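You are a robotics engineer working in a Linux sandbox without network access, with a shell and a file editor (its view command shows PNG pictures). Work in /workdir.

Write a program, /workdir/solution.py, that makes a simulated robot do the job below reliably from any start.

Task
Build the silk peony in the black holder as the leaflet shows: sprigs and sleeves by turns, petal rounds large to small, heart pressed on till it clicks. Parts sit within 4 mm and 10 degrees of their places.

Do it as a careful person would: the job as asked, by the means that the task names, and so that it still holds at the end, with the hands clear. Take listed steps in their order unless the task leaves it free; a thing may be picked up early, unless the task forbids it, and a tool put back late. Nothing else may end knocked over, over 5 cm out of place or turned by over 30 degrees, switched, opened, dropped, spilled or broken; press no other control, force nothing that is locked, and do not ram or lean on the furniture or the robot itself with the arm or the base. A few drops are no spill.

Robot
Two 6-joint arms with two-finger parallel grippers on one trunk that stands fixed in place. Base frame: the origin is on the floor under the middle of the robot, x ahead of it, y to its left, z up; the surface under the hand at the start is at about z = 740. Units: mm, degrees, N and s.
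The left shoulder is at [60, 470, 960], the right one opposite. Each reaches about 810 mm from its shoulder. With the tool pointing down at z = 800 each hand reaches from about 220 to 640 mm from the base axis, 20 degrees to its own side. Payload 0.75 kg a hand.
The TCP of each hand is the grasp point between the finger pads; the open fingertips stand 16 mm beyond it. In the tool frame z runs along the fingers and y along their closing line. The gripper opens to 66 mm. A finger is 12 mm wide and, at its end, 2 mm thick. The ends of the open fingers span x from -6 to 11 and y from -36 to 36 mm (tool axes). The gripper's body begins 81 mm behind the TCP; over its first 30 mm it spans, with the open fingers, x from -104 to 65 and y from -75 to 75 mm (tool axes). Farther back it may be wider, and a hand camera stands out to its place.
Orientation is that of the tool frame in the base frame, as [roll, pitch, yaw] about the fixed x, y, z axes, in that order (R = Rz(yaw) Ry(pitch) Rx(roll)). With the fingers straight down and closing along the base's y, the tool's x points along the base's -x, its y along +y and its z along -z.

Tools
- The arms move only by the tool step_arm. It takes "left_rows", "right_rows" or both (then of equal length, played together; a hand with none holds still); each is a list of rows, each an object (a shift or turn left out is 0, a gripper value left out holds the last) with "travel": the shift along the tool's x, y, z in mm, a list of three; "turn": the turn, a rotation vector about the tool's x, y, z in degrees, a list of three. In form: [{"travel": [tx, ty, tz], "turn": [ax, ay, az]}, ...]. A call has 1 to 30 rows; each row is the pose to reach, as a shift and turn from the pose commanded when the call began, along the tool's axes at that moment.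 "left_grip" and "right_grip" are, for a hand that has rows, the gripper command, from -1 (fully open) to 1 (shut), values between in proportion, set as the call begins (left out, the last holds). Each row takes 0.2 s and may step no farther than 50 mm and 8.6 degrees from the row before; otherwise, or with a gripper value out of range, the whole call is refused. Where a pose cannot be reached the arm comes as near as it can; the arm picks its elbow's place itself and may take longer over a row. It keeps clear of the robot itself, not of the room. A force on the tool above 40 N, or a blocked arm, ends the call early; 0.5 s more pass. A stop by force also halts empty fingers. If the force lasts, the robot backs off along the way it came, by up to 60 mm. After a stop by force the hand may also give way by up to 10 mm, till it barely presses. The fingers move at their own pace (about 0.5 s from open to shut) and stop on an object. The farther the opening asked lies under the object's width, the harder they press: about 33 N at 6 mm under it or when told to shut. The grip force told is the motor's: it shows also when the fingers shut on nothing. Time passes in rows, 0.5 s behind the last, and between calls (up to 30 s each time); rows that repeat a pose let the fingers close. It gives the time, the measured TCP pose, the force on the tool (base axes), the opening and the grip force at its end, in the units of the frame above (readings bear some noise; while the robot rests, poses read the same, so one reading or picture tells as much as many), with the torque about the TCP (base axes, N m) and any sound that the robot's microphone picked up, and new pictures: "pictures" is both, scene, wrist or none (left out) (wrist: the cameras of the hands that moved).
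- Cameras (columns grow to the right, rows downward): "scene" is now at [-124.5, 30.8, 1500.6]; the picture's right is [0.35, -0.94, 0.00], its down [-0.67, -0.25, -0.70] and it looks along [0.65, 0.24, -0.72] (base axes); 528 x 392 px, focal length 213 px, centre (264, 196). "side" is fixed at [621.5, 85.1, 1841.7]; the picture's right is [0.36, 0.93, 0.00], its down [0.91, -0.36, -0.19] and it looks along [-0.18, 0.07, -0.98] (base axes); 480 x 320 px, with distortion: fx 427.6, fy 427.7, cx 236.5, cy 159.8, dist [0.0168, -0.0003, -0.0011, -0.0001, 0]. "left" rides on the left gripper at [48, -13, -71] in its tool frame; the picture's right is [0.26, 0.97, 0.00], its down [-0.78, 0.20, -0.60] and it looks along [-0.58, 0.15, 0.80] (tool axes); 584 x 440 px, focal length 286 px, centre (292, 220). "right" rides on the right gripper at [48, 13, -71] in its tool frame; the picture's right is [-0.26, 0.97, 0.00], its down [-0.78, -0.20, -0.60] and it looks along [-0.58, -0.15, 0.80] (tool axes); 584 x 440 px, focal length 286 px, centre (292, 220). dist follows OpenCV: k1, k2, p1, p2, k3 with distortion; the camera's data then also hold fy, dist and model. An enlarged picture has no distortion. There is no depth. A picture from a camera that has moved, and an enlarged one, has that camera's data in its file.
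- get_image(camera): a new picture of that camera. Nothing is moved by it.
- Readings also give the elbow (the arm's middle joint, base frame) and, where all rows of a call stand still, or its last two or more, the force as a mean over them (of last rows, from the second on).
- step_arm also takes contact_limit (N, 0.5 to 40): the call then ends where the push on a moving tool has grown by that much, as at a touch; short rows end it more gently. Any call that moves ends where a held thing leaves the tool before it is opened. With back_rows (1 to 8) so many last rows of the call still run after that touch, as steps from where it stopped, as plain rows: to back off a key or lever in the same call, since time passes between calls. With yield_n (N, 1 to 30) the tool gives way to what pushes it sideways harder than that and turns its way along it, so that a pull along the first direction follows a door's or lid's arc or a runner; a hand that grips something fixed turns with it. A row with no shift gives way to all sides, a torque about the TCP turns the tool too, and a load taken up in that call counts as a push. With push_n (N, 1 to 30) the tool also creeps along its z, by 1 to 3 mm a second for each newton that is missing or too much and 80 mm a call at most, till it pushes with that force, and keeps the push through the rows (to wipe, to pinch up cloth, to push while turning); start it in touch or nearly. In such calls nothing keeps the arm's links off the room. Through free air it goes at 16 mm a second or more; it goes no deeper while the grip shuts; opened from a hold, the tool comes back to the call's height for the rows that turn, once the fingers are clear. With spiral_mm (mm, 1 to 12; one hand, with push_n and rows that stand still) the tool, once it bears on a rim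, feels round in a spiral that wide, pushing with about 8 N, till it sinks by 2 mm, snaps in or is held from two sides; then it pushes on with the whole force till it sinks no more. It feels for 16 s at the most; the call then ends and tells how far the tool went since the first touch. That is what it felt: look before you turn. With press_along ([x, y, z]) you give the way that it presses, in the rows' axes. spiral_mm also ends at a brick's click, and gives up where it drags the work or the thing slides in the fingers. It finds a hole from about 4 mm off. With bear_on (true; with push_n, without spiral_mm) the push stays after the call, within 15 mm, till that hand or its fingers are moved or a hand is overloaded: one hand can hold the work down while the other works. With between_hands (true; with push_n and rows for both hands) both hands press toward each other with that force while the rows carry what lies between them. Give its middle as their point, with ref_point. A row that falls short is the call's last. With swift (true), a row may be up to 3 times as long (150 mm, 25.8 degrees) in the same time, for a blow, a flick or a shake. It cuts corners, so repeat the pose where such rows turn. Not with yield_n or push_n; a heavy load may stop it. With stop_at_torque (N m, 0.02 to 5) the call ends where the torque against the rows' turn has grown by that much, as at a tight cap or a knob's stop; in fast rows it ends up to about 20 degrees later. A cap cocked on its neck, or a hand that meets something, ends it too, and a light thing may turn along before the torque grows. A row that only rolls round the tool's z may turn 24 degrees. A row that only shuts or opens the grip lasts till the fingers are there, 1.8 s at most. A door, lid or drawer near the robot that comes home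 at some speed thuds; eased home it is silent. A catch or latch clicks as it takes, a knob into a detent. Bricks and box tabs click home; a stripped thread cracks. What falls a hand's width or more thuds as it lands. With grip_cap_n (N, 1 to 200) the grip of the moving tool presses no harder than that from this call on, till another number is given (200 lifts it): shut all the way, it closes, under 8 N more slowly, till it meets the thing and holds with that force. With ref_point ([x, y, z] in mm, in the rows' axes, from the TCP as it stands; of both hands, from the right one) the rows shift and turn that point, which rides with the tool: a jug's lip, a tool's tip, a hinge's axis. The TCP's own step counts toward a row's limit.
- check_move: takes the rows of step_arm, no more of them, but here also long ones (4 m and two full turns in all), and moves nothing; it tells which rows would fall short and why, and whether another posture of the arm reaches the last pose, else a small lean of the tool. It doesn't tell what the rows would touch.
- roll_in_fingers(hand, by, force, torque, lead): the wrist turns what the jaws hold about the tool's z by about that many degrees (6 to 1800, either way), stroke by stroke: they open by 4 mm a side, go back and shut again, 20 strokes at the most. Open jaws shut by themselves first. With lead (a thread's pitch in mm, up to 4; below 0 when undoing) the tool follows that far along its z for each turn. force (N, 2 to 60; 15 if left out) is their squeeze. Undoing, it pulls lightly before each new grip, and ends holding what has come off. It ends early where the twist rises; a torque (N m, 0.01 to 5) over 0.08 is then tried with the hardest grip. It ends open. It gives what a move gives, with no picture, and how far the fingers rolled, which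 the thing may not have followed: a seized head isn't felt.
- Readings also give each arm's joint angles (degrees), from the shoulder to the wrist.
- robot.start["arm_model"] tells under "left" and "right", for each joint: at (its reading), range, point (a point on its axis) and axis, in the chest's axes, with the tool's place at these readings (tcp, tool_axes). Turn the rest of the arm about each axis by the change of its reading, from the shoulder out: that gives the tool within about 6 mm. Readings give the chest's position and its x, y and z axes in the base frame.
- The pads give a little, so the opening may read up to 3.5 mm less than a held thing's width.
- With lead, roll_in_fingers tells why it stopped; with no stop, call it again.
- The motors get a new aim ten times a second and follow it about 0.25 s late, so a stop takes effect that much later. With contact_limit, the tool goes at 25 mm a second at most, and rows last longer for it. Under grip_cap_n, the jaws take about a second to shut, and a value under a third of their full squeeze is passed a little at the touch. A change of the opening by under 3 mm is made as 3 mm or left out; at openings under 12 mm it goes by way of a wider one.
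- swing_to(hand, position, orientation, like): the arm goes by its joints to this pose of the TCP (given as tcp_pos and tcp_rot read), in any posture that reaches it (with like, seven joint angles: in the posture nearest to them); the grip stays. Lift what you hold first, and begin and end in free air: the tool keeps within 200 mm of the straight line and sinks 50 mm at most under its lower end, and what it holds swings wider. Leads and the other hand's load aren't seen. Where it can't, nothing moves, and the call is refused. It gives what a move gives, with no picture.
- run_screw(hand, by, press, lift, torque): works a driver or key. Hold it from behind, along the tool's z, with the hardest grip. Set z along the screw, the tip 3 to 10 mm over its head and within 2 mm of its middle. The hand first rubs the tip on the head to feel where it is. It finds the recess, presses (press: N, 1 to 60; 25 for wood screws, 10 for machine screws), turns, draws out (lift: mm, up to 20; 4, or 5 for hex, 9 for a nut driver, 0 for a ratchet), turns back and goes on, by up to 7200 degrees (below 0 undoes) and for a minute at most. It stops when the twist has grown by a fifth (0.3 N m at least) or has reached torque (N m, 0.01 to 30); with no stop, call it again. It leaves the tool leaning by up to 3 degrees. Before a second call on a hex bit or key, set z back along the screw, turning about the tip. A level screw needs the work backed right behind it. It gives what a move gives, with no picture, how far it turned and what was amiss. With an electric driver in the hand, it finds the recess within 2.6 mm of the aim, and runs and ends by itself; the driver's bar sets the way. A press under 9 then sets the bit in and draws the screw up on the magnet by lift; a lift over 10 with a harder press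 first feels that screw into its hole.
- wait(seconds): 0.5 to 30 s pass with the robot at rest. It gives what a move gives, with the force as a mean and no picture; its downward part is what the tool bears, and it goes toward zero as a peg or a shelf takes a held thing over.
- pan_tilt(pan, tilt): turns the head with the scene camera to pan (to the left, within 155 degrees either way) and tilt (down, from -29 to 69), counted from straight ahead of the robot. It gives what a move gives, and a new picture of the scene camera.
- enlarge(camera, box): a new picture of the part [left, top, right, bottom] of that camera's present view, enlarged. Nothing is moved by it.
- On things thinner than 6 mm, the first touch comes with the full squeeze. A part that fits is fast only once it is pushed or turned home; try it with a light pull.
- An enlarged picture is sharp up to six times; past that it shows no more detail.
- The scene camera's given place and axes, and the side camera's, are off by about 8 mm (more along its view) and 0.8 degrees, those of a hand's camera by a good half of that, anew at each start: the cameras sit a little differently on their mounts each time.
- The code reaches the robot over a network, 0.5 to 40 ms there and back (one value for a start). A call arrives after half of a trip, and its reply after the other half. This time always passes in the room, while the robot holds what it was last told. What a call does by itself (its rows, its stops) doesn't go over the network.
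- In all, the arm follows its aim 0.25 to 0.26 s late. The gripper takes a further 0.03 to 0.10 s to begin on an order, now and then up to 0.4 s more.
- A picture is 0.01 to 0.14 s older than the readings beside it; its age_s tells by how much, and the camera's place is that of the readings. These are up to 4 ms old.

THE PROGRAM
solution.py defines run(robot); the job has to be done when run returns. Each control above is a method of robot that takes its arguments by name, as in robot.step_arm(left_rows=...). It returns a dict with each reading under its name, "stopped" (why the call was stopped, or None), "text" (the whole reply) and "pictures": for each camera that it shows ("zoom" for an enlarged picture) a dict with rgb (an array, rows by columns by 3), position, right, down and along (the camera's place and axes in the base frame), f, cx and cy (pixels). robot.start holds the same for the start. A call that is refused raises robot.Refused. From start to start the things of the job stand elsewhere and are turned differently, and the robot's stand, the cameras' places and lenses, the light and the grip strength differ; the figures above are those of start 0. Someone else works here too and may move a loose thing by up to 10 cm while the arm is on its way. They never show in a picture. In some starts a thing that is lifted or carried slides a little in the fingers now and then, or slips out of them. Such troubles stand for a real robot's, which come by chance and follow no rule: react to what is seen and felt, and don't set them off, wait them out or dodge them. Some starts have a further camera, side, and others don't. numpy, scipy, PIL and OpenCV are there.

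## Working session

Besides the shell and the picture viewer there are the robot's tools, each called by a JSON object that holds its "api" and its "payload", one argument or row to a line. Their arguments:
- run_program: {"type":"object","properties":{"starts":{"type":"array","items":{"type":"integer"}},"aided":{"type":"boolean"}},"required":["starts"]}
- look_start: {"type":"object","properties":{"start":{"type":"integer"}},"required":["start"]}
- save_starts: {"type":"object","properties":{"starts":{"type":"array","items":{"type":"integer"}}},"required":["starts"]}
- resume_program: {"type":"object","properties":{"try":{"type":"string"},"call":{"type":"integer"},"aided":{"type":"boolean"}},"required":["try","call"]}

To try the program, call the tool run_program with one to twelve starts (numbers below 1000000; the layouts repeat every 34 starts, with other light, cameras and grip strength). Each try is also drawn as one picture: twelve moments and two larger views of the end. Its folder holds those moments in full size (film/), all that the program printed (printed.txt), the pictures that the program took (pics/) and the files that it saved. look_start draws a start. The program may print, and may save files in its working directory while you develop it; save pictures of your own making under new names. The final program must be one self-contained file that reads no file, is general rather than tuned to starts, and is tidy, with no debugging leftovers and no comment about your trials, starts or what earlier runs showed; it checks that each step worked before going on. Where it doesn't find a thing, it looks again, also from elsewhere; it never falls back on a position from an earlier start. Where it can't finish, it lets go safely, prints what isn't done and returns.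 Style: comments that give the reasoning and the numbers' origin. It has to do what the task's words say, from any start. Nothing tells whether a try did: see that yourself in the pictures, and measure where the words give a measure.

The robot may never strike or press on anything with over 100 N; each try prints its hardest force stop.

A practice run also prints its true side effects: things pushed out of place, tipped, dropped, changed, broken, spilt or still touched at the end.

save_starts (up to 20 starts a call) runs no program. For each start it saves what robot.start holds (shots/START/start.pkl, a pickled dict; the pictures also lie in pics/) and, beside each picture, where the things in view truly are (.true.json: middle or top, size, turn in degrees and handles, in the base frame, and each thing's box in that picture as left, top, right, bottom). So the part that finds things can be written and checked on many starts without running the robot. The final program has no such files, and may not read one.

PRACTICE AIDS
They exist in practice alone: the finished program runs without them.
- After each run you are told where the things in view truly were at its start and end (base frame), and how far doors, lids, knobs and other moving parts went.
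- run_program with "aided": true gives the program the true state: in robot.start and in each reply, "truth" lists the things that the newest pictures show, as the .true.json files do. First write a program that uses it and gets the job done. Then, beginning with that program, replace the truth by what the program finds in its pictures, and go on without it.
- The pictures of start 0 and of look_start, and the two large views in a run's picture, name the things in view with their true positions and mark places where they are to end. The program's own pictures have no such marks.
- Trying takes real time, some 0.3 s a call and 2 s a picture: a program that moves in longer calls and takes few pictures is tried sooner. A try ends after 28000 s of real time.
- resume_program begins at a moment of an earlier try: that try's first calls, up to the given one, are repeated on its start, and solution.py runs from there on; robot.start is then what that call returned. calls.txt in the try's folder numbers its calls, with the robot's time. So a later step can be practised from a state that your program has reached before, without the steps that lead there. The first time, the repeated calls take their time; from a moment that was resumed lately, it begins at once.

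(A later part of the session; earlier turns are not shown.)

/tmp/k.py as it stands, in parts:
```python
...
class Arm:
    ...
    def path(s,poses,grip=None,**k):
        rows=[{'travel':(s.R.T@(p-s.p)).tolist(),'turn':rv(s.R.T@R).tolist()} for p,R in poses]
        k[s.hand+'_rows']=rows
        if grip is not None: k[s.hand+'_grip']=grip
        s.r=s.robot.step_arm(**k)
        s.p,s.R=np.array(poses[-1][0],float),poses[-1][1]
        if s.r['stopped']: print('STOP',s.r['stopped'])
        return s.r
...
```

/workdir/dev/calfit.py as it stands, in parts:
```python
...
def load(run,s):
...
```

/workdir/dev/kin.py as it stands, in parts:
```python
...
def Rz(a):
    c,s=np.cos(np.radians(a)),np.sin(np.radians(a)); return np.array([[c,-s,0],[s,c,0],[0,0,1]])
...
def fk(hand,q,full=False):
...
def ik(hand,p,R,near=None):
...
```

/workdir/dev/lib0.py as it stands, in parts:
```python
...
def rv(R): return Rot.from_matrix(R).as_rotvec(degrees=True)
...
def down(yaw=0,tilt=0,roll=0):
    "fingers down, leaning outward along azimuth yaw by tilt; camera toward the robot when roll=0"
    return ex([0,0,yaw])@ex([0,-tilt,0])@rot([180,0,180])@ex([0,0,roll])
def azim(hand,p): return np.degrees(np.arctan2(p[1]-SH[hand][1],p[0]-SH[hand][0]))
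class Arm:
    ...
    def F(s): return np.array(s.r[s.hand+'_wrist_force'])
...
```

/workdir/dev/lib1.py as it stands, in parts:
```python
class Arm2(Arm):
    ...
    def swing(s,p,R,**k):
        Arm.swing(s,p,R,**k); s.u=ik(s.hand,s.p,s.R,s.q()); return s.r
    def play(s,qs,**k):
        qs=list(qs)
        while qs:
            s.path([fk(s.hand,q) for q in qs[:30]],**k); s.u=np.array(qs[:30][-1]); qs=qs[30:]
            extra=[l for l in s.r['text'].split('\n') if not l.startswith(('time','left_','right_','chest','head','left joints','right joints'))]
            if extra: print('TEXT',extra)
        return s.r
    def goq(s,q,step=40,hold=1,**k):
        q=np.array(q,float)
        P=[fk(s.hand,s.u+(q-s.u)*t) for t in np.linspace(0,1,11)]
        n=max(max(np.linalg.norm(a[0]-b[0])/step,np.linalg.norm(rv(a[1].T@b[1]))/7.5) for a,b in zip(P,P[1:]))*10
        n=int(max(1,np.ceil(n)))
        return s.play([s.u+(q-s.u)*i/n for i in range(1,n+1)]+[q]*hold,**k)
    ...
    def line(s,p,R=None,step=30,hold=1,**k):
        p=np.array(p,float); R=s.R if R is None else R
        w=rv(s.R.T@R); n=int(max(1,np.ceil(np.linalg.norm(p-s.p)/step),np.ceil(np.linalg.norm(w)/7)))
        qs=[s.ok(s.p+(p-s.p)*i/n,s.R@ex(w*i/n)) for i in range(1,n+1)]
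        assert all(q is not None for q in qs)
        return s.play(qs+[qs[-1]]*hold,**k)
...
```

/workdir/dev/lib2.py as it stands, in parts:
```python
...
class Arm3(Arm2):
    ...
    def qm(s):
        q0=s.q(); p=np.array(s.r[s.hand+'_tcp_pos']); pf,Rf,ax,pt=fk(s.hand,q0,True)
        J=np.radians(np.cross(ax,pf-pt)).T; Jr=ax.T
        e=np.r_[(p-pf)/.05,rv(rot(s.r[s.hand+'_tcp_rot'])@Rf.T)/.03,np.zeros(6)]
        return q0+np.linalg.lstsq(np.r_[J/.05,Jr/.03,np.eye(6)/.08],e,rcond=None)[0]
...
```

```bash
cd /workdir; cut -c1-190 $(ls -d runs/* | tail -1)/log.txt | sed 's/  */ /g'
```

```text
0 it0 [ 1.74 1.26 -0.99] [ 0.09 0.26 -0.04] way [ 1 1 -1 -1 1 1] off [ 0. 0.32 -0.4 0. 0. 0. ] ex [-0.2 0. 0. 0. 0.23 -0.26] [0. 0. 0. 0.17 0. 0. ]
0 it1 [-0.86 -0.13 -1. ] [0.07 0.24 0.04] way [ 1 -1 1 -1 -1 1] off [ 0. 0.32 -0.4 0. 0. 0. ] ex [-0.17 0. 0.05 0. 0.23 -0.19] [0. 0.02 0. 0.2 0.09 0. ]
0 it2 [0.33 0.16 2.1 ] [-0.02 -0.34 -0.01] way [-1 -1 -1 -1 -1 -1] off [ 0. 0.32 -0.4 0. 0. 0. ] ex [-0.17 0. 0.05 0. 0.23 -0.19] [ 0.02 -0.09 -0.03 0.06 0.05 0.02]
0 it3 [-0.96 1.06 -1.3 ] [ 0.29 0.08 -0.02] way [-1 1 1 1 1 -1] off [ 0. 0.32 -0.4 0. 0. 0. ] ex [-0.17 -0.09 0.32 -0.14 0.23 -0.19] [ 0.05 -0.09 -0.03 0.06 0.05 0.04]
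1 it0 [-1.66 -0.98 -0.42] [0.29 0.06 0.07] way [ 1 1 -1 -1 -1 1] off [ 0. 0.32 -0.4 0. 0. 0. ] ex [ 0.04 -0.08 0.32 -0.14 0.23 0.11] [ 0.05 -0.09 -0.03 -0.2 0.2 0.04]
1 it1 [ 0.64 -1.78 0.88] [-0.36 -0.31 0.04] way [-1 1 -1 1 -1 -1] off [ 0. 0.32 -0.4 0. 0. 0. ] ex [ 0.04 -0.07 0.32 -0.12 0.23 0.11] [ 0.11 -0.09 -0.09 -0.2 -0.09 0.14]
1 it2 [-2.06 0.43 -1.02] [-0.21 0.18 -0.05] way [-1 -1 1 1 1 -1] off [ 0. 0.32 -0.4 0. 0. 0. ] ex [ 0.04 -0.07 0.91 0.08 -0.07 0.11] [ 0.11 -0.37 -0.09 -0.2 -0.09 0.1 ]
1 it3 [-1.96 1.73 -1.52] [-0.16 0.39 0.32] way [-1 1 -1 -1 1 1] off [ 0. 0.32 -0.4 0. 0. 0. ] ex [ 0.04 -0.36 0.91 0.08 -0.25 0.26] [ 0.04 -0.37 0.54 -0. -0.09 0.1 ]
2 it0 [ 2.55 -0.51 1.85] [-0.24 -0.31 -0.01] way [-1 1 1 1 -1 -1] off [-0.13 0.32 -0.4 0. 0. -0.16] ex [ 0.04 -0.2 0.48 0.14 -0.25 0.26] [ 0.04 -0.37 0.54 -0. -0.09 0.1 ]
2 it1 [ 1.65 -0.61 -0.45] [ 0.09 -0.32 0.1 ] way [ 1 -1 1 -1 -1 1] off [-0.13 0.32 -0.4 0. 0. -0.16] ex [ 0.08 -0.2 0.31 0.14 -0.25 0.41] [ 0.04 -0.21 0.54 -0.25 -0.24 0.1 ]
2 it2 [-0.15 0.68 -2.84] [0.35 0.14 0.08] way [-1 -1 1 1 1 -1] off [-0.13 0.32 -0.4 0. 0. -0.16] ex [ 0.08 -0.2 0.46 -0.05 -0.29 0.41] [ 0.07 -0.1 0.54 -0.25 -0.24 0.2 ]
2 it3 [ 0.86 -0.22 2.26] [ 0.16 -0.22 0.11] way [-1 -1 -1 1 1 -1] off [-0.13 0.32 -0.4 0. 0. -0.16] ex [ 0.08 -0.2 0.46 -0.31 -0.03 0.41] [ 0.12 -0.05 0.16 -0.25 -0.24 0.38]
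3 it0 [ 0.49 -1.86 0.08] [-0.11 -0.01 -0.15] way [ 1 -1 1 -1 -1 1] off [-0.05 0.59 -0.82 0. 0. -0.25] ex [ 0.08 -0.2 0.46 -0.31 -0.03 0.41] [ 0.12 -0.05 0.16 -0.16 -0.2 0.38]
3 it1 [0.2 1.03 0.89] [-0.11 0.01 0.05] way [-1 -1 1 -1 -1 1] off [-0.05 0.59 -0.82 0. 0. -0.25] ex [ 0.08 -0.2 0.53 -0.31 -0.03 0.33] [ 0.03 -0.16 0.16 -0.07 -0.2 0.38]
3 it2 [-0.6 0.84 -0.02] [-0. 0.15 0.13] way [ 1 1 -1 -1 -1 1] off [-0.05 0.59 -0.82 0. 0. -0.25] ex [ 0.05 -0.3 0.53 -0.31 -0.03 0.39] [ 0.03 -0.16 0.29 -0.02 -0.15 0.38]
3 it3 [-0.4 0.74 -0.22] [ 0.21 -0.01 -0.04] way [ 1 1 -1 -1 -1 -1] off [-0.05 0.59 -0.82 0. 0. -0.25] ex [ 0.07 -0.35 0.53 -0.31 -0.03 0.39] [ 0.03 -0.16 0.38 -0.14 -0.1 0.37]
4 it0 [-1.23 -2.17 -0.11] [-0.08 0.08 -0.08] way [-1 1 -1 1 -1 -1] off [-0.05 0.59 -0.82 0. 0. -0.25] ex [ 0.07 -0.29 0.53 -0.28 -0.03 0.39] [ 0.2 -0.16 0.3 -0.14 -0.06 0.5 ]
4 it1 [-0.74 0.63 0.3 ] [-0.11 0. -0.15] way [-1 -1 1 -1 -1 -1] off [-0.05 0.59 -0.82 0. 0. -0.25] ex [ 0.07 -0.29 0.78 -0.28 -0.03 0.39] [ 0.15 -0.34 0.3 -0. -0.18 0.32]
4 it2 [-0.44 1.33 -1.21] [ 0.25 0.19 -0.08] way [ 1 1 -1 -1 1 1] off [-0.05 0.59 -0.82 0. 0. -0.25] ex [ 0.01 -0.31 0.78 -0.28 0.07 0.27] [ 0.15 -0.34 0.43 -0.01 -0.18 0.32]
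4 it3 [ 0.56 0.42 -0.51] [ 0.09 0.08 -0.09] way [ 1 1 -1 -1 -1 1] off [-0.05 0.59 -0.82 0. 0. -0.25] ex [-0.05 -0.23 0.78 -0.28 0.07 0.13] [ 0.15 -0.34 0.34 0.05 -0.09 0.32]
5 it0 [0.97 1.58 0.03] [0.12 0.16 0.39] way [-1 1 -1 -1 1 1] off [-0.05 0.59 -0.82 0. 0. -0.25] ex [-0.05 -0.16 0.78 -0.28 0.3 0.27] [ 0.04 -0.34 0.2 -0. -0.09 0.32]
5 it1 [-0.62 -0.52 0.43] [ 0.07 0.09 -0.31] way [ 1 -1 1 1 -1 -1] off [-0.05 0.59 -0.82 0. 0. -0.25] ex [-0.02 -0.16 0.67 -0.19 0.3 0.27] [ 0.04 -0.32 0.2 -0. 0.07 0.1 ]
5 it2 [0.08 0.48 0.63] [ 0.06 0.09 -0.11] way [-1 -1 1 -1 -1 1] off [-0.05 0.59 -0.82 0. 0. -0.25] ex [-0.02 -0.16 0.55 -0.19 0.3 0.12] [-0.01 -0.31 0.2 0.06 0.26 0.1 ]
5 it3 [-0.02 0.88 -0.67] [0.08 0.09 0.19] way [ 1 -1 1 -1 -1 1] off [-0.05 0.59 -0.82 0. 0. -0.25] ex [-0.06 -0.16 0.65 -0.19 0.3 0.24] [-0.01 -0.33 0.2 0.01 0.27 0.1 ]
6 it0 [-0.9 -0.9 -0.24] [-0.26 0.11 0.16] way [-1 -1 -1 1 1 -1] off [-0.05 0.59 -0.82 0. 0. -0.25] ex [-0.06 -0.16 0.65 -0.07 0.17 0.24] [ 0.04 -0.4 0.33 0.01 0.27 0.28]
6 it1 [-0.2 -0.1 -0.44] [-0.12 -0. 0.04] way [-1 1 -1 -1 1 -1] off [-0.05 0.59 -0.82 0. 0. -0.25] ex [-0.06 -0.21 0.65 -0.07 0.02 0.24] [ 0.04 -0.4 0.47 0.07 0.27 0.3 ]
6 it2 [-0.1 0. -0.44] [-0.12 -0.01 0.05] way [-1 1 -1 -1 1 -1] off [-0.05 0.59 -0.82 0. 0. -0.25] ex [-0.06 -0.25 0.65 -0.07 -0.14 0.24] [ 0.03 -0.4 0.62 0.12 0.27 0.32]
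6 it3 [-0. 0.7 -0.04] [ 0.09 -0.04 0.03] way [-1 1 -1 -1 1 -1] off [-0.05 0.59 -0.82 0. 0. -0.25] ex [-0.06 -0.3 0.65 -0.07 -0.15 0.24] [ 0.02 -0.4 0.7 0.05 0.27 0.33]
7 it0 [-0.5 -0.39 1.11] [ 0.13 -0.27 0.11] way [ 1 1 -1 -1 1 1] off [-0.05 0.59 -0.82 0. 0. -0.25] ex [ 0.08 -0.4 0.65 -0.07 -0.19 0.5 ] [ 0.02 -0.4 0.74 -0.26 0.27 0.33]
7 it1 [-0.01 -0.68 1.51] [ 0.11 -0.28 0.11] way [-1 1 -1 1 1 -1] off [-0.05 0.59 -0.82 0. 0. -0.25] ex [ 0.08 -0.43 0.65 -0.35 -0.14 0.5 ] [ 0.15 -0.4 0.61 -0.26 0.27 0.57]
7 it2 [-0.31 -1.69 -1.79] [-0.1 0. -0.05] way [-1 1 1 1 -1 -1] off [-0.05 0.59 -0.82 0. 0. -0.25] ex [ 0.08 -0.32 0.72 -0.33 -0.14 0.5 ] [ 0.25 -0.4 0.61 -0.26 0.04 0.65]
7 it3 [0.28 1.02 0. ] [-0.05 0.07 -0.15] way [-1 -1 -1 -1 1 -1] off [-0.05 0.59 -0.82 0. 0. -0.25] ex [ 0.08 -0.32 0.72 -0.33 -0.14 0.5 ] [ 0.13 -0.44 0.67 -0.09 0.04 0.38]
desc 15 [ 2.38 -2.35 3.74] [-0.48 -0.62 -0.1 ] way [ 1 1 -1 -1 -1 1] off [-0.05 0.59 0.08 0. 0. -0.25] ex [ 0.1 -0.53 0.72 0. -0.47 0.44] [ 0.09 -0.44 0.15 -0.06 -0.1 0.2
desc 10 [ 3.07 -1.75 7.74] [-0.54 -0.71 0.09] way [-1 -1 1 -1 -1 1] off [-0.05 0.59 0.08 0. 0. -0.25] ex [ 0.1 -0.53 -0.25 0. -0.47 0.49] [ 0.05 -0.37 0.15 -0.08 0.18 0.2
desc 6 [ 0.88 -0.56 0.24] [-0.16 -0.22 0.01] way [ 1 -1 1 1 -1 -1] off [-0.05 0.59 0.08 0. 0. -0.25] ex [ 0.11 -0.53 -0.27 -0. -0.47 0.49] [ 0.05 -0.35 0.15 -0.08 -0.02 0.19
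desc 3 [-0.53 0.15 -0.67] [-0.05 -0.09 0. ] way [ 1 -1 1 1 -1 -1] off [-0.05 0.59 0.08 0. 0. -0.25] ex [ 0.14 -0.53 0.02 -0.01 -0.47 0.49] [ 0.05 -0.45 0.15 -0.08 -0.27 0.2 
desc 0 [-1.31 0.94 -2.95] [0.27 0.35 0.08] way [-1 1 1 1 -1 -1] off [-0.05 0.59 0.08 0. 0. -0.25] ex [ 0.14 -0.53 0.34 -0.05 -0.47 0.49] [ 0.07 -0.45 0.15 -0.08 -0.27 0.29]
desc -3 [-0.12 0.25 -0.06] [0.13 0.17 0.09] way [-1 1 1 1 -1 -1] off [-0.05 0.59 0.08 0. 0. -0.25] ex [ 0.14 -0.47 0.2 -0.09 -0.47 0.49] [ 0.07 -0.45 0.15 -0.08 -0.05 0.36]
desc -6 [-0.12 0.55 2.43] [-0.26 -0.04 0.01] way [-1 -1 1 1 -1 -1] off [-0.05 0.59 0.08 0. 0. -0.25] ex [ 0.14 -0.47 0.21 0.08 -0.47 0.49] [-0.01 -0.63 0.15 -0.08 -0.01 0.2
desc -10 [ 0.97 -0.25 1.34] [-0.17 -0.23 0.1 ] way [ 1 1 1 -1 -1 1] off [-0.05 0.59 0.08 0. 0. -0.25] ex [ 0.12 -0.48 0.1 0.08 -0.47 0.54] [-0.01 -0.63 0.15 -0.11 -0.09 0.
desc 15 [-0.26 0.15 0.51] [ 0.11 -0.02 0.14] way [-1 1 1 1 -1 -1] off [-0.05 0.59 0.08 0. 0.05 -0.25] ex [ 0.2 -0.5 0.06 -0.06 -0.47 0.74] [ 0.04 -0.76 0.34 -0.26 0.02 0.4
desc 10 [ 0.74 -1.04 0.51] [ 0.12 -0.16 -0.31] way [-1 1 1 1 -1 -1] off [-0.05 0.59 0.08 0. 0.05 -0.25] ex [ 0.2 -0.34 -0.24 -0.11 -0.47 0.74] [ 0.08 -0.76 0.34 -0.26 0.13 0.2
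desc 6 [-0.05 -0.74 -1.79] [-0.04 0.1 -0.36] way [-1 -1 1 1 -1 1] off [-0.05 0.59 0.08 0. 0.05 -0.25] ex [ 0.2 -0.34 -0.17 0.08 -0.47 0.43] [ 0.07 -0.66 0.34 -0.26 -0.01 0.24
desc 3 [-0.07 -0.52 -0.4 ] [-0.09 0.2 -0. ] way [ 1 -1 1 -1 -1 1] off [-0.05 0.59 0.08 0. 0.05 -0.25] ex [ 0.18 -0.34 -0.28 0.08 -0.47 0.4 ] [ 0.07 -0.57 0.34 -0.11 0.08 0.24
desc 0 [ 0.13 -0.63 0.01] [-0.2 0.06 -0. ] way [ 1 -1 1 -1 -1 1] off [-0.05 0.59 0.08 0. 0.05 -0.25] ex [ 0.18 -0.34 -0.33 0.08 -0.47 0.37] [ 0.07 -0.53 0.34 0.04 0.03 0.24
desc -3 [0.54 0.37 0.61] [ 0.1 -0.16 -0.03] way [ 1 -1 1 -1 -1 1] off [-0.05 0.59 0.08 0. 0.05 -0.25] ex [ 0.17 -0.34 -0.39 0.08 -0.47 0.34] [ 0.07 -0.53 0.34 -0.07 0.05 0.24]
desc -6 [ 0.24 -0.54 -1.49] [-0.18 0.06 0. ] way [ 1 1 1 1 -1 1] off [-0.05 0.59 0.08 0. 0.05 -0.25] ex [ 0.15 -0.28 -0.28 0.22 -0.47 0.31] [ 0.07 -0.53 0.34 -0.07 -0.17 0.2
desc -10 [-0.36 0.26 0.1 ] [-0.05 0.21 0.01] way [ 1 1 1 -1 -1 1] off [-0.05 0.59 0.08 0. 0.05 -0.25] ex [ 0.1 -0.27 -0.31 0.22 -0.47 0.25] [ 0.07 -0.53 0.34 0.08 -0.04 0.
desc 15 [-0.78 1.18 -3.8 ] [ 0.2 0.14 -0.08] way [ 1 -1 1 1 -1 1] off [-0.05 0.59 -0.61 0. 0.59 -0.25] ex [ 0.08 -0.27 0.25 0.21 -0.47 0.16] [ 0. -0.47 0.34 0.01 -0.37 0.0
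desc 10 [ 0.11 0.67 -2.9 ] [ 0.27 0.34 -0.1 ] way [ 1 1 1 1 -1 1] off [-0.05 0.59 -0.61 0. 0.59 -0.25] ex [ 0.01 -0.1 0.28 0.28 -0.47 0. ] [ 0. -0.47 0.34 0.01 -0.27 0.0
desc 6 [ 1.32 -0.62 0.2 ] [-0.19 -0.07 0.13] way [ 1 -1 1 -1 -1 1] off [-0.05 0.59 -0.61 0. 0.59 -0.25] ex [-0.03 -0.1 0.09 0.28 -0.47 0.06] [ 0. -0.34 0.34 0.07 -0.33 0.08
desc 3 [ 0.1 0.48 -2.21] [ 0.15 0.03 -0.06] way [ 1 -1 1 -1 -1 -1] off [-0.05 0.59 -0.61 0. 0.59 -0.25] ex [-0.05 -0.1 0.29 0.28 -0.47 0.06] [ 0. -0.29 0.34 0.02 -0.49 0.01
desc 0 [-0.39 0.08 0.1 ] [ 0.16 -0.08 -0.04] way [ 1 -1 1 1 -1 1] off [-0.05 0.59 -0.61 0. 0.59 -0.25] ex [ 0.01 -0.1 0.32 0.13 -0.47 0.11] [ 0. -0.32 0.34 0.02 -0.47 0.01
desc -3 [-0.98 0.88 -0.7 ] [ 0.28 0.07 -0.03] way [-1 1 1 1 -1 -1] off [-0.05 0.59 -0.61 0. 0.59 -0.25] ex [ 0.01 -0.17 0.49 -0.01 -0.47 0.11] [ 0.04 -0.32 0.34 0.02 -0.39 0.0
desc -6 [-0.39 -0.33 1.4 ] [-0.16 -0.08 -0.14] way [-1 1 1 1 -1 -1] off [-0.05 0.59 -0.61 0. 0.59 -0.25] ex [ 0.01 -0.28 0.51 0.08 -0.47 0.11] [ 0.05 -0.32 0.34 0.02 -0.42 -0.0
desc -10 [-0.19 0.09 1.59] [-0.2 -0.09 0.14] way [-1 1 1 -1 -1 1] off [-0.05 0.59 -0.61 0. 0.59 -0.25] ex [ 0.01 -0.42 0.55 0.08 -0.47 0.21] [ 0.04 -0.32 0.34 0.05 -0.45 -0.
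wait [-0.09 0.49 0.5 ] [-0.13 -0.01 0.14] way [-1 1 1 -1 -1 1] off [-0.05 0.59 -0.61 0. 0.59 -0.25] ex [ 0.01 -0.42 0.55 0.08 -0.47 0.21] [ 0.04 -0.32 0.34 0.05 -0.45 -0.06]
```

```bash
cd /workdir; cat > dev/e6.py <<'E'
def run(robot):
    L=Arm3(robot,'left'); Rr=Arm3(robot,'right')
    Rr.swing([330,-450,1050],down())
    p=np.array([500,130,1010.]); R=down(azim('left',p),25)
    L.swing(p,R); D=[]
    for j,st,n in ((0,.03,30),(1,.08,35),(2,.06,30),(4,.06,25)):
        for d in [1]*n+[-1]*(n+10)+[1]*10:
            u=L.u.copy(); u[j]+=d*st; L.play([u]); D.append(np.r_[j,L.u,L.qm(),L.F()])
    u0=L.u.copy()
    for k in range(15):
        L.goq(u0+[3,-3,3,3,3,3]); L.goq(u0); D.append(np.r_[7,L.u,L.qm(),L.F()])
    np.save('ramp.npy',np.array(D))
E
cat dev/lib0.py dev/kin.py dev/lib1.py dev/lib2.py dev/e6.py > solution.py; cat > tools/plot.py <<'E'
import numpy as np, cv2
COL=[(200,0,0),(0,140,0),(0,0,220),(0,150,200),(160,0,160),(90,90,90)]
def plot(series,w=600,h=300,title=''):
    im=np.full((h,w,3),255,np.uint8)
    X=np.concatenate([s[0] for s in series]); Y=np.concatenate([s[1] for s in series])
    x0,x1,y0,y1=X.min(),X.max()+1e-9,Y.min(),Y.max()+1e-9
    for t in np.linspace(0,1,5):
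        y=int(h-20-t*(h-40)); cv2.line(im,(45,y),(w-10,y),(225,225,225)); cv2.putText(im,'%.2f'%(y0+t*(y1-y0)),(0,y),0,.38,(0,0,0))
        x=int(45+t*(w-55)); cv2.putText(im,'%.2f'%(x0+t*(x1-x0)),(x-25,h-4),0,.38,(0,0,0))
    for k,(x,y) in enumerate(series):
        P=np.c_[45+(np.array(x)-x0)/(x1-x0)*(w-55),h-20-(np.array(y)-y0)/(y1-y0)*(h-40)].astype(int)
        cv2.polylines(im,[P],False,COL[k%6],1,cv2.LINE_AA)
        for p in P: cv2.circle(im,tuple(int(v) for v in p),2,COL[k%6],-1)
    cv2.putText(im,title,(50,14),0,.5,(0,0,0)); return im
E
```

```text
(no output)
```

{"api": "run_program", "payload": {
  "starts": [1]
}}

```text
start 1: the program ran to its end; ended at 274 s after 352 calls; force stops 0; side effects: none; picture: runs/011_start1/film.png
truly, at the start (base frame, mm): stem holder middle [510.0, 136.0, 760.0], turned -111.0 degrees; flower stem middle [344.0, 223.0, 757.0], turned 177.0 degrees; leaf sprig middle [451.0, -192.0, 746.0], turned -89.0 degrees; stem sleeve middle [413.0, 84.0, 751.0], turned -35.0 degrees; leaf sprig middle [516.0, -160.0, 746.0], turned 98.0 degrees; stem sleeve middle [451.0, -75.0, 751.0], turned 2.0 degrees; leaf sprig middle [621.0, -186.0, 746.0], turned -88.0 degrees; stem sleeve middle [395.0, -293.0, 751.0], turned -55.0 degrees; calyx middle [470.0, -295.0, 746.0], turned -174.0 degrees; petal round middle [704.0, 463.0, 747.0], turned -134.0 degrees; petal round middle [473.0, 309.0, 751.0], turned -87.0 degrees; petal round middle [516.0, 472.0, 754.0], turned -66.0 degrees; petal round middle [614.0, 268.0, 754.0], turned -10.0 degrees; petal round middle [641.0, -38.0, 753.0], turned 52.0 degrees; petal round middle [445.0, 6.0, 752.0], turned -20.0 degrees; petal round middle [527.0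, 14.0, 750.0], turned 42.0 degrees
truly, at the end (base frame, mm): stem holder middle [510.0, 136.0, 760.0], turned -111.0 degrees; flower stem middle [344.0, 223.0, 757.0], turned 177.0 degrees; leaf sprig middle [451.0, -192.0, 746.0], turned -89.0 degrees; stem sleeve middle [413.0, 84.0, 751.0], turned -35.0 degrees; leaf sprig middle [516.0, -160.0, 746.0], turned 98.0 degrees; stem sleeve middle [451.0, -75.0, 751.0], turned 2.0 degrees; leaf sprig middle [621.0, -186.0, 746.0], turned -88.0 degrees; stem sleeve middle [395.0, -293.0, 751.0], turned -55.0 degrees; calyx middle [470.0, -295.0, 746.0], turned -174.0 degrees; petal round middle [704.0, 463.0, 747.0], turned -134.0 degrees; petal round middle [473.0, 309.0, 751.0], turned -87.0 degrees; petal round middle [516.0, 472.0, 754.0], turned -66.0 degrees; petal round middle [614.0, 268.0, 754.0], turned -10.0 degrees; petal round middle [641.0, -38.0, 753.0], turned 52.0 degrees; petal round middle [445.0, 6.0, 752.0], turned -20.0 degrees; petal round middle [527.0, 14.0, 750.0], turned 42.0 degrees
```

```bash
cd /workdir; python3 - <<E
import sys; sys.path.insert(0,'tools')
from plot import *
D=np.load('$(ls -d runs/* | tail -1)/ramp.npy'); ims=[]
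for j in (0,1,2,4):
    d=D[D[:,0]==j]; ims.append(plot([(d[:,1+j],d[:,7+j])],title=f'j{j} q vs u'))
d=D[D[:,0]==7]; ims.append(plot([(np.arange(len(d)),d[:,7+j]-d[:,1+j]) for j in range(6)],title='repeat'))
ims.append(plot([(np.arange(len(D)),D[:,7+j]-D[0,7+j]) for j in (0,3,5)],title='others'))
cv2.imwrite('view/a.png',np.vstack([np.hstack(ims[i:i+2]) for i in (0,2,4)]))
E
```

```text
(no output)
```

View /workdir/view/a.png

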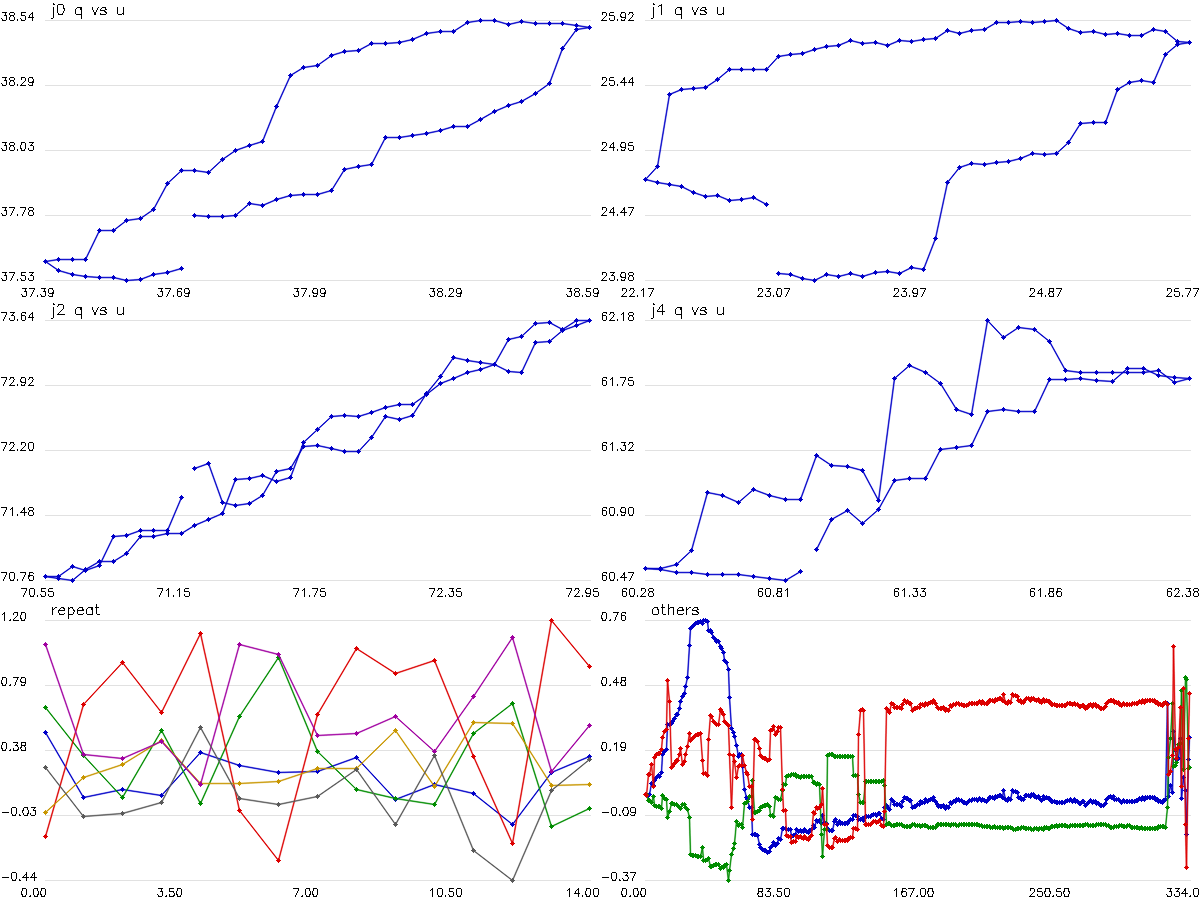

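```bash
cd /workdir; python3 - <<E
import sys; sys.path.insert(0,'tools')
from plot import *
exec(open('dev/lib0.py').read()); exec(open('dev/kin.py').read())
D=np.load('$(ls -d runs/* | tail -1)/ramp.npy'); ims=[]
n=np.arange(len(D))
E=[]
for d in D:
    pu,Ru=fk('left',d[1:7]); pq,Rq=fk('left',d[7:13]); A=Rz(-d[1]).T
    E.append(np.r_[A@(pq-pu),A@rv(Rq@Ru.T),A@d[13:16]])
E=np.array(E)
ims=[plot([(n,D[:,7+j]-D[:,1+j]) for j in (1,2,4)],1500,330,'q-u j1 j2 j4'),plot([(n,E[:,j]) for j in (0,1)],1500,300,'radial, tang'),plot([(n,E[:,j]) for j in (6,7,8)],1500,300,'F')]
cv2.imwrite('view/a.png',np.vstack(ims))
E
```

```text
(no output)
```

View /workdir/view/a.png

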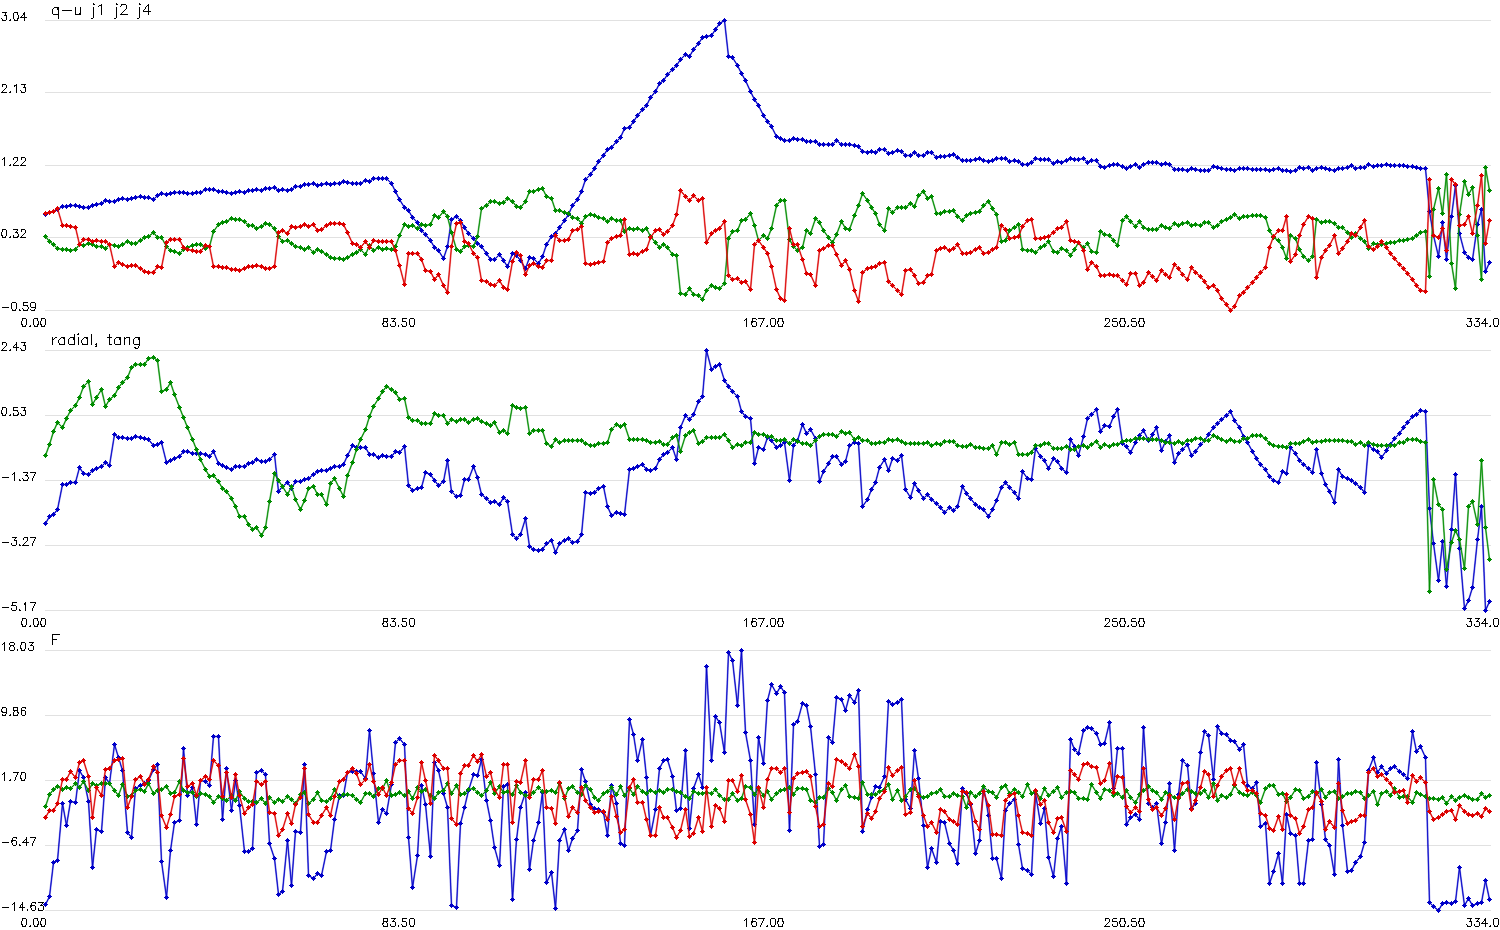

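```bash
cd /workdir; cat > dev/e7.py <<'E'
def run(robot):
    L=Arm3(robot,'left'); Rr=Arm3(robot,'right')
    Rr.swing([330,-450,1050],down())
    p=np.array([500,130,1010.]); R=down(azim('left',p),25)
    L.swing(p,R); D=[]
    def rec(k): D.append(np.r_[k,ik('left',L.p,L.R,L.u),L.qm(),L.F()])
    for k in range(12): L.path([(p,R)]); rec(0)
    for k in range(12): L.r=robot.wait(seconds=.5); rec(1)
    for k in range(20): p=p+[0,0,-.5]; L.path([(p,R)]); rec(2)
    for k in range(20): p=p+[0,0,-.5]; L.path([(p,R)]*4); rec(3)
    for k in range(10): L.path([(p+[0,0,10],R),(p+[0,0,20],R),(p+[0,0,20],R),(p+[0,0,10],R),(p,R)]); rec(4)
    for k in range(10): L.path([(p+[0,0,10],R),(p+[0,0,20],R)]+[(p+[0,0,z],R) for z in np.linspace(20,0,21)]+[(p,R)]*3); rec(5)
    for k in range(10): L.path([(p+[0,0,10],R),(p+[0,0,20],R)]); L.swing(p,R); rec(6)
    np.save('ramp.npy',np.array(D))
E
cat dev/lib0.py dev/kin.py dev/lib1.py dev/lib2.py dev/e7.py > solution.py
```

```text
(no output)
```

{"api": "run_program", "payload": {
  "starts": [0,1,2]
}}

```text
start 0: the program ran to its end; ended at 155 s after 106 calls; force stops 0; side effects: none; picture: runs/012_start0/film.png
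truly, at the start (base frame, mm): stem holder middle [482.0, 182.0, 760.0], turned -54.0 degrees; flower stem middle [295.0, 288.0, 757.0], turned -175.0 degrees; leaf sprig middle [379.0, -153.0, 746.0], turned -90.0 degrees; stem sleeve middle [358.0, 137.0, 751.0], turned -123.0 degrees; leaf sprig middle [462.0, -119.0, 746.0], turned 79.0 degrees; stem sleeve middle [288.0, -22.0, 759.0], turned 35.0 degrees; leaf sprig middle [588.0, -137.0, 746.0], turned -90.0 degrees; stem sleeve middle [303.0, -277.0, 751.0], turned 98.0 degrees; calyx middle [399.0, -27.0, 746.0], turned -97.0 degrees; petal round middle [682.0, 514.0, 747.0], turned -161.0 degrees; petal round middle [407.0, 345.0, 751.0], turned -70.0 degrees; petal round middle [369.0, 507.0, 754.0], turned 34.0 degrees; petal round middle [569.0, 335.0, 754.0], turned -9.0 degrees; petal round middle [563.0, 24.0, 753.0], turned 1.0 degrees; petal round middle [378.0, 41.0, 752.0], turned -158.0 degrees; petal round middle [595.0, 139.0, 750.0], turned 92.0 degrees
truly, at the end (base frame, mm): stem holder middle [482.0, 182.0, 760.0], turned -54.0 degrees; flower stem middle [295.0, 288.0, 757.0], turned -175.0 degrees; leaf sprig middle [379.0, -153.0, 746.0], turned -90.0 degrees; stem sleeve middle [358.0, 137.0, 751.0], turned -123.0 degrees; leaf sprig middle [462.0, -119.0, 746.0], turned 79.0 degrees; stem sleeve middle [288.0, -22.0, 759.0], turned 35.0 degrees; leaf sprig middle [588.0, -137.0, 746.0], turned -90.0 degrees; stem sleeve middle [303.0, -277.0, 751.0], turned 98.0 degrees; calyx middle [399.0, -27.0, 746.0], turned -97.0 degrees; petal round middle [682.0, 514.0, 747.0], turned -161.0 degrees; petal round middle [407.0, 345.0, 751.0], turned -70.0 degrees; petal round middle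 [369.0, 507.0, 754.0], turned 34.0 degrees; petal round middle [569.0, 335.0, 754.0], turned -9.0 degrees; petal round middle [563.0, 24.0, 753.0], turned 1.0 degrees; petal round middle [378.0, 41.0, 752.0], turned -158.0 degrees; petal round middle [595.0, 139.0, 750.0], turned 92.0 degrees

start 1: the program ran to its end; ended at 156 s after 106 calls; force stops 0; side effects: none; picture: runs/012_start1/film.png
truly, at the start (base frame, mm): stem holder middle [510.0, 136.0, 760.0], turned -111.0 degrees; flower stem middle [344.0, 223.0, 757.0], turned 177.0 degrees; leaf sprig middle [451.0, -192.0, 746.0], turned -89.0 degrees; stem sleeve middle [413.0, 84.0, 751.0], turned -35.0 degrees; leaf sprig middle [516.0, -160.0, 746.0], turned 98.0 degrees; stem sleeve middle [451.0, -75.0, 751.0], turned 2.0 degrees; leaf sprig middle [621.0, -186.0, 746.0], turned -88.0 degrees; stem sleeve middle [395.0, -293.0, 751.0], turned -55.0 degrees; calyx middle [470.0, -295.0, 746.0], turned -174.0 degrees; petal round middle [704.0, 463.0, 747.0], turned -134.0 degrees; petal round middle [473.0, 309.0, 751.0], turned -87.0 degrees; petal round middle [516.0, 472.0, 754.0], turned -66.0 degrees; petal round middle [614.0, 268.0, 754.0], turned -10.0 degrees; petal round middle [641.0, -38.0, 753.0], turned 52.0 degrees; petal round middle [445.0, 6.0, 752.0], turned -20.0 degrees; petal round middle [527.0, 14.0, 750.0], turned 42.0 degrees
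truly, at the end (base frame, mm): stem holder middle [510.0, 136.0, 760.0], turned -111.0 degrees; flower stem middle [344.0, 223.0, 757.0], turned 177.0 degrees; leaf sprig middle [451.0, -192.0, 746.0], turned -89.0 degrees; stem sleeve middle [413.0, 84.0, 751.0], turned -35.0 degrees; leaf sprig middle [516.0, -160.0, 746.0], turned 98.0 degrees; stem sleeve middle [451.0, -75.0, 751.0], turned 2.0 degrees; leaf sprig middle [621.0, -186.0, 746.0], turned -88.0 degrees; stem sleeve middle [395.0, -293.0, 751.0], turned -55.0 degrees; calyx middle [470.0, -295.0, 746.0], turned -174.0 degrees; petal round middle [704.0, 463.0, 747.0], turned -134.0 degrees; petal round middle [473.0, 309.0, 751.0], turned -87.0 degrees; petal round middle [516.0, 472.0, 754.0], turned -66.0 degrees; petal round middle [614.0, 268.0, 754.0], turned -10.0 degrees; petal round middle [641.0, -38.0, 753.0], turned 52.0 degrees; petal round middle [445.0, 6.0, 752.0], turned -20.0 degrees; petal round middle [527.0, 14.0, 750.0], turned 42.0 degrees

start 2: the program ran to its end; ended at 155 s after 106 calls; force stops 0; side effects: none; picture: runs/012_start2/film.png
truly, at the start (base frame, mm): stem holder middle [520.0, 38.0, 760.0], turned 12.0 degrees; flower stem middle [299.0, 177.0, 757.0], turned -175.0 degrees; leaf sprig middle [395.0, -233.0, 746.0], turned -104.0 degrees; stem sleeve middle [289.0, -112.0, 759.0], turned 36.0 degrees; leaf sprig middle [464.0, -257.0, 746.0], turned -94.0 degrees; stem sleeve middle [330.0, -140.0, 745.0], turned 90.0 degrees; leaf sprig middle [530.0, -243.0, 746.0], turned -94.0 degrees; stem sleeve middle [322.0, -356.0, 751.0], turned 168.0 degrees; calyx middle [601.0, -247.0, 746.0], turned 167.0 degrees; petal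 round middle [637.0, 402.0, 747.0], turned -135.0 degrees; petal round middle [413.0, 229.0, 751.0], turned -62.0 degrees; petal round middle [399.0, 401.0, 754.0], turned 23.0 degrees; petal round middle [554.0, 214.0, 754.0], turned -7.0 degrees; petal round middle [571.0, -114.0, 753.0], turned 10.0 degrees; petal round middle [403.0, 17.0, 752.0], turned -49.0 degrees; petal round middle [450.0, -77.0, 750.0], turned 127.0 degrees
truly, at the end (base frame, mm): stem holder middle [520.0, 38.0, 760.0], turned 12.0 degrees; flower stem middle [299.0, 177.0, 757.0], turned -175.0 degrees; leaf sprig middle [395.0, -233.0, 746.0], turned -104.0 degrees; stem sleeve middle [289.0, -112.0, 759.0], turned 36.0 degrees; leaf sprig middle [464.0, -257.0, 746.0], turned -94.0 degrees; stem sleeve middle [330.0, -140.0, 745.0], turned 90.0 degrees; leaf sprig middle [530.0, -243.0, 746.0], turned -94.0 degrees; stem sleeve middle [322.0, -356.0, 751.0], turned 168.0 degrees; calyx middle [601.0, -247.0, 746.0], turned 167.0 degrees; petal round middle [637.0, 402.0, 747.0], turned -135.0 degrees; petal round middle [413.0, 229.0, 751.0], turned -62.0 degrees; petal round middle [399.0, 401.0, 754.0], turned 23.0 degrees; petal round middle [554.0, 214.0, 754.0], turned -7.0 degrees; petal round middle [571.0, -114.0, 753.0], turned 10.0 degrees; petal round middle [403.0, 17.0, 752.0], turned -49.0 degrees; petal round middle [450.0, -77.0, 750.0], turned 127.0 degrees
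```

```bash
cd /workdir; python3 - <<E
import sys,glob; sys.path.insert(0,'tools')
from plot import *
exec(open('dev/lib0.py').read()); exec(open('dev/kin.py').read())
rows=[]
for f in sorted(glob.glob('runs/012*/ramp.npy')):
    D=np.load(f); n=np.arange(len(D)); E=[]
    for d in D:
        pu,Ru=fk('left',d[1:7]); pq,Rq=fk('left',d[7:13]); A=Rz(-d[1]).T
        E.append(np.r_[A@(pq-pu),A@rv(Rq@Ru.T),A@d[13:16]])
    E=np.array(E)
    rows.append(np.hstack([plot([(n,D[:,7+j]-D[:,1+j]) for j in (1,2,4)],560,300,'q-u j1 j2 j4'),plot([(n,E[:,j]) for j in (0,1)],560,300,'radial, tang'),plot([(n,E[:,j]) for j in (6,7,8)],460,300,'F')]))
cv2.imwrite('view/a.png',np.vstack(rows))
E
```

```text
(no output)
```

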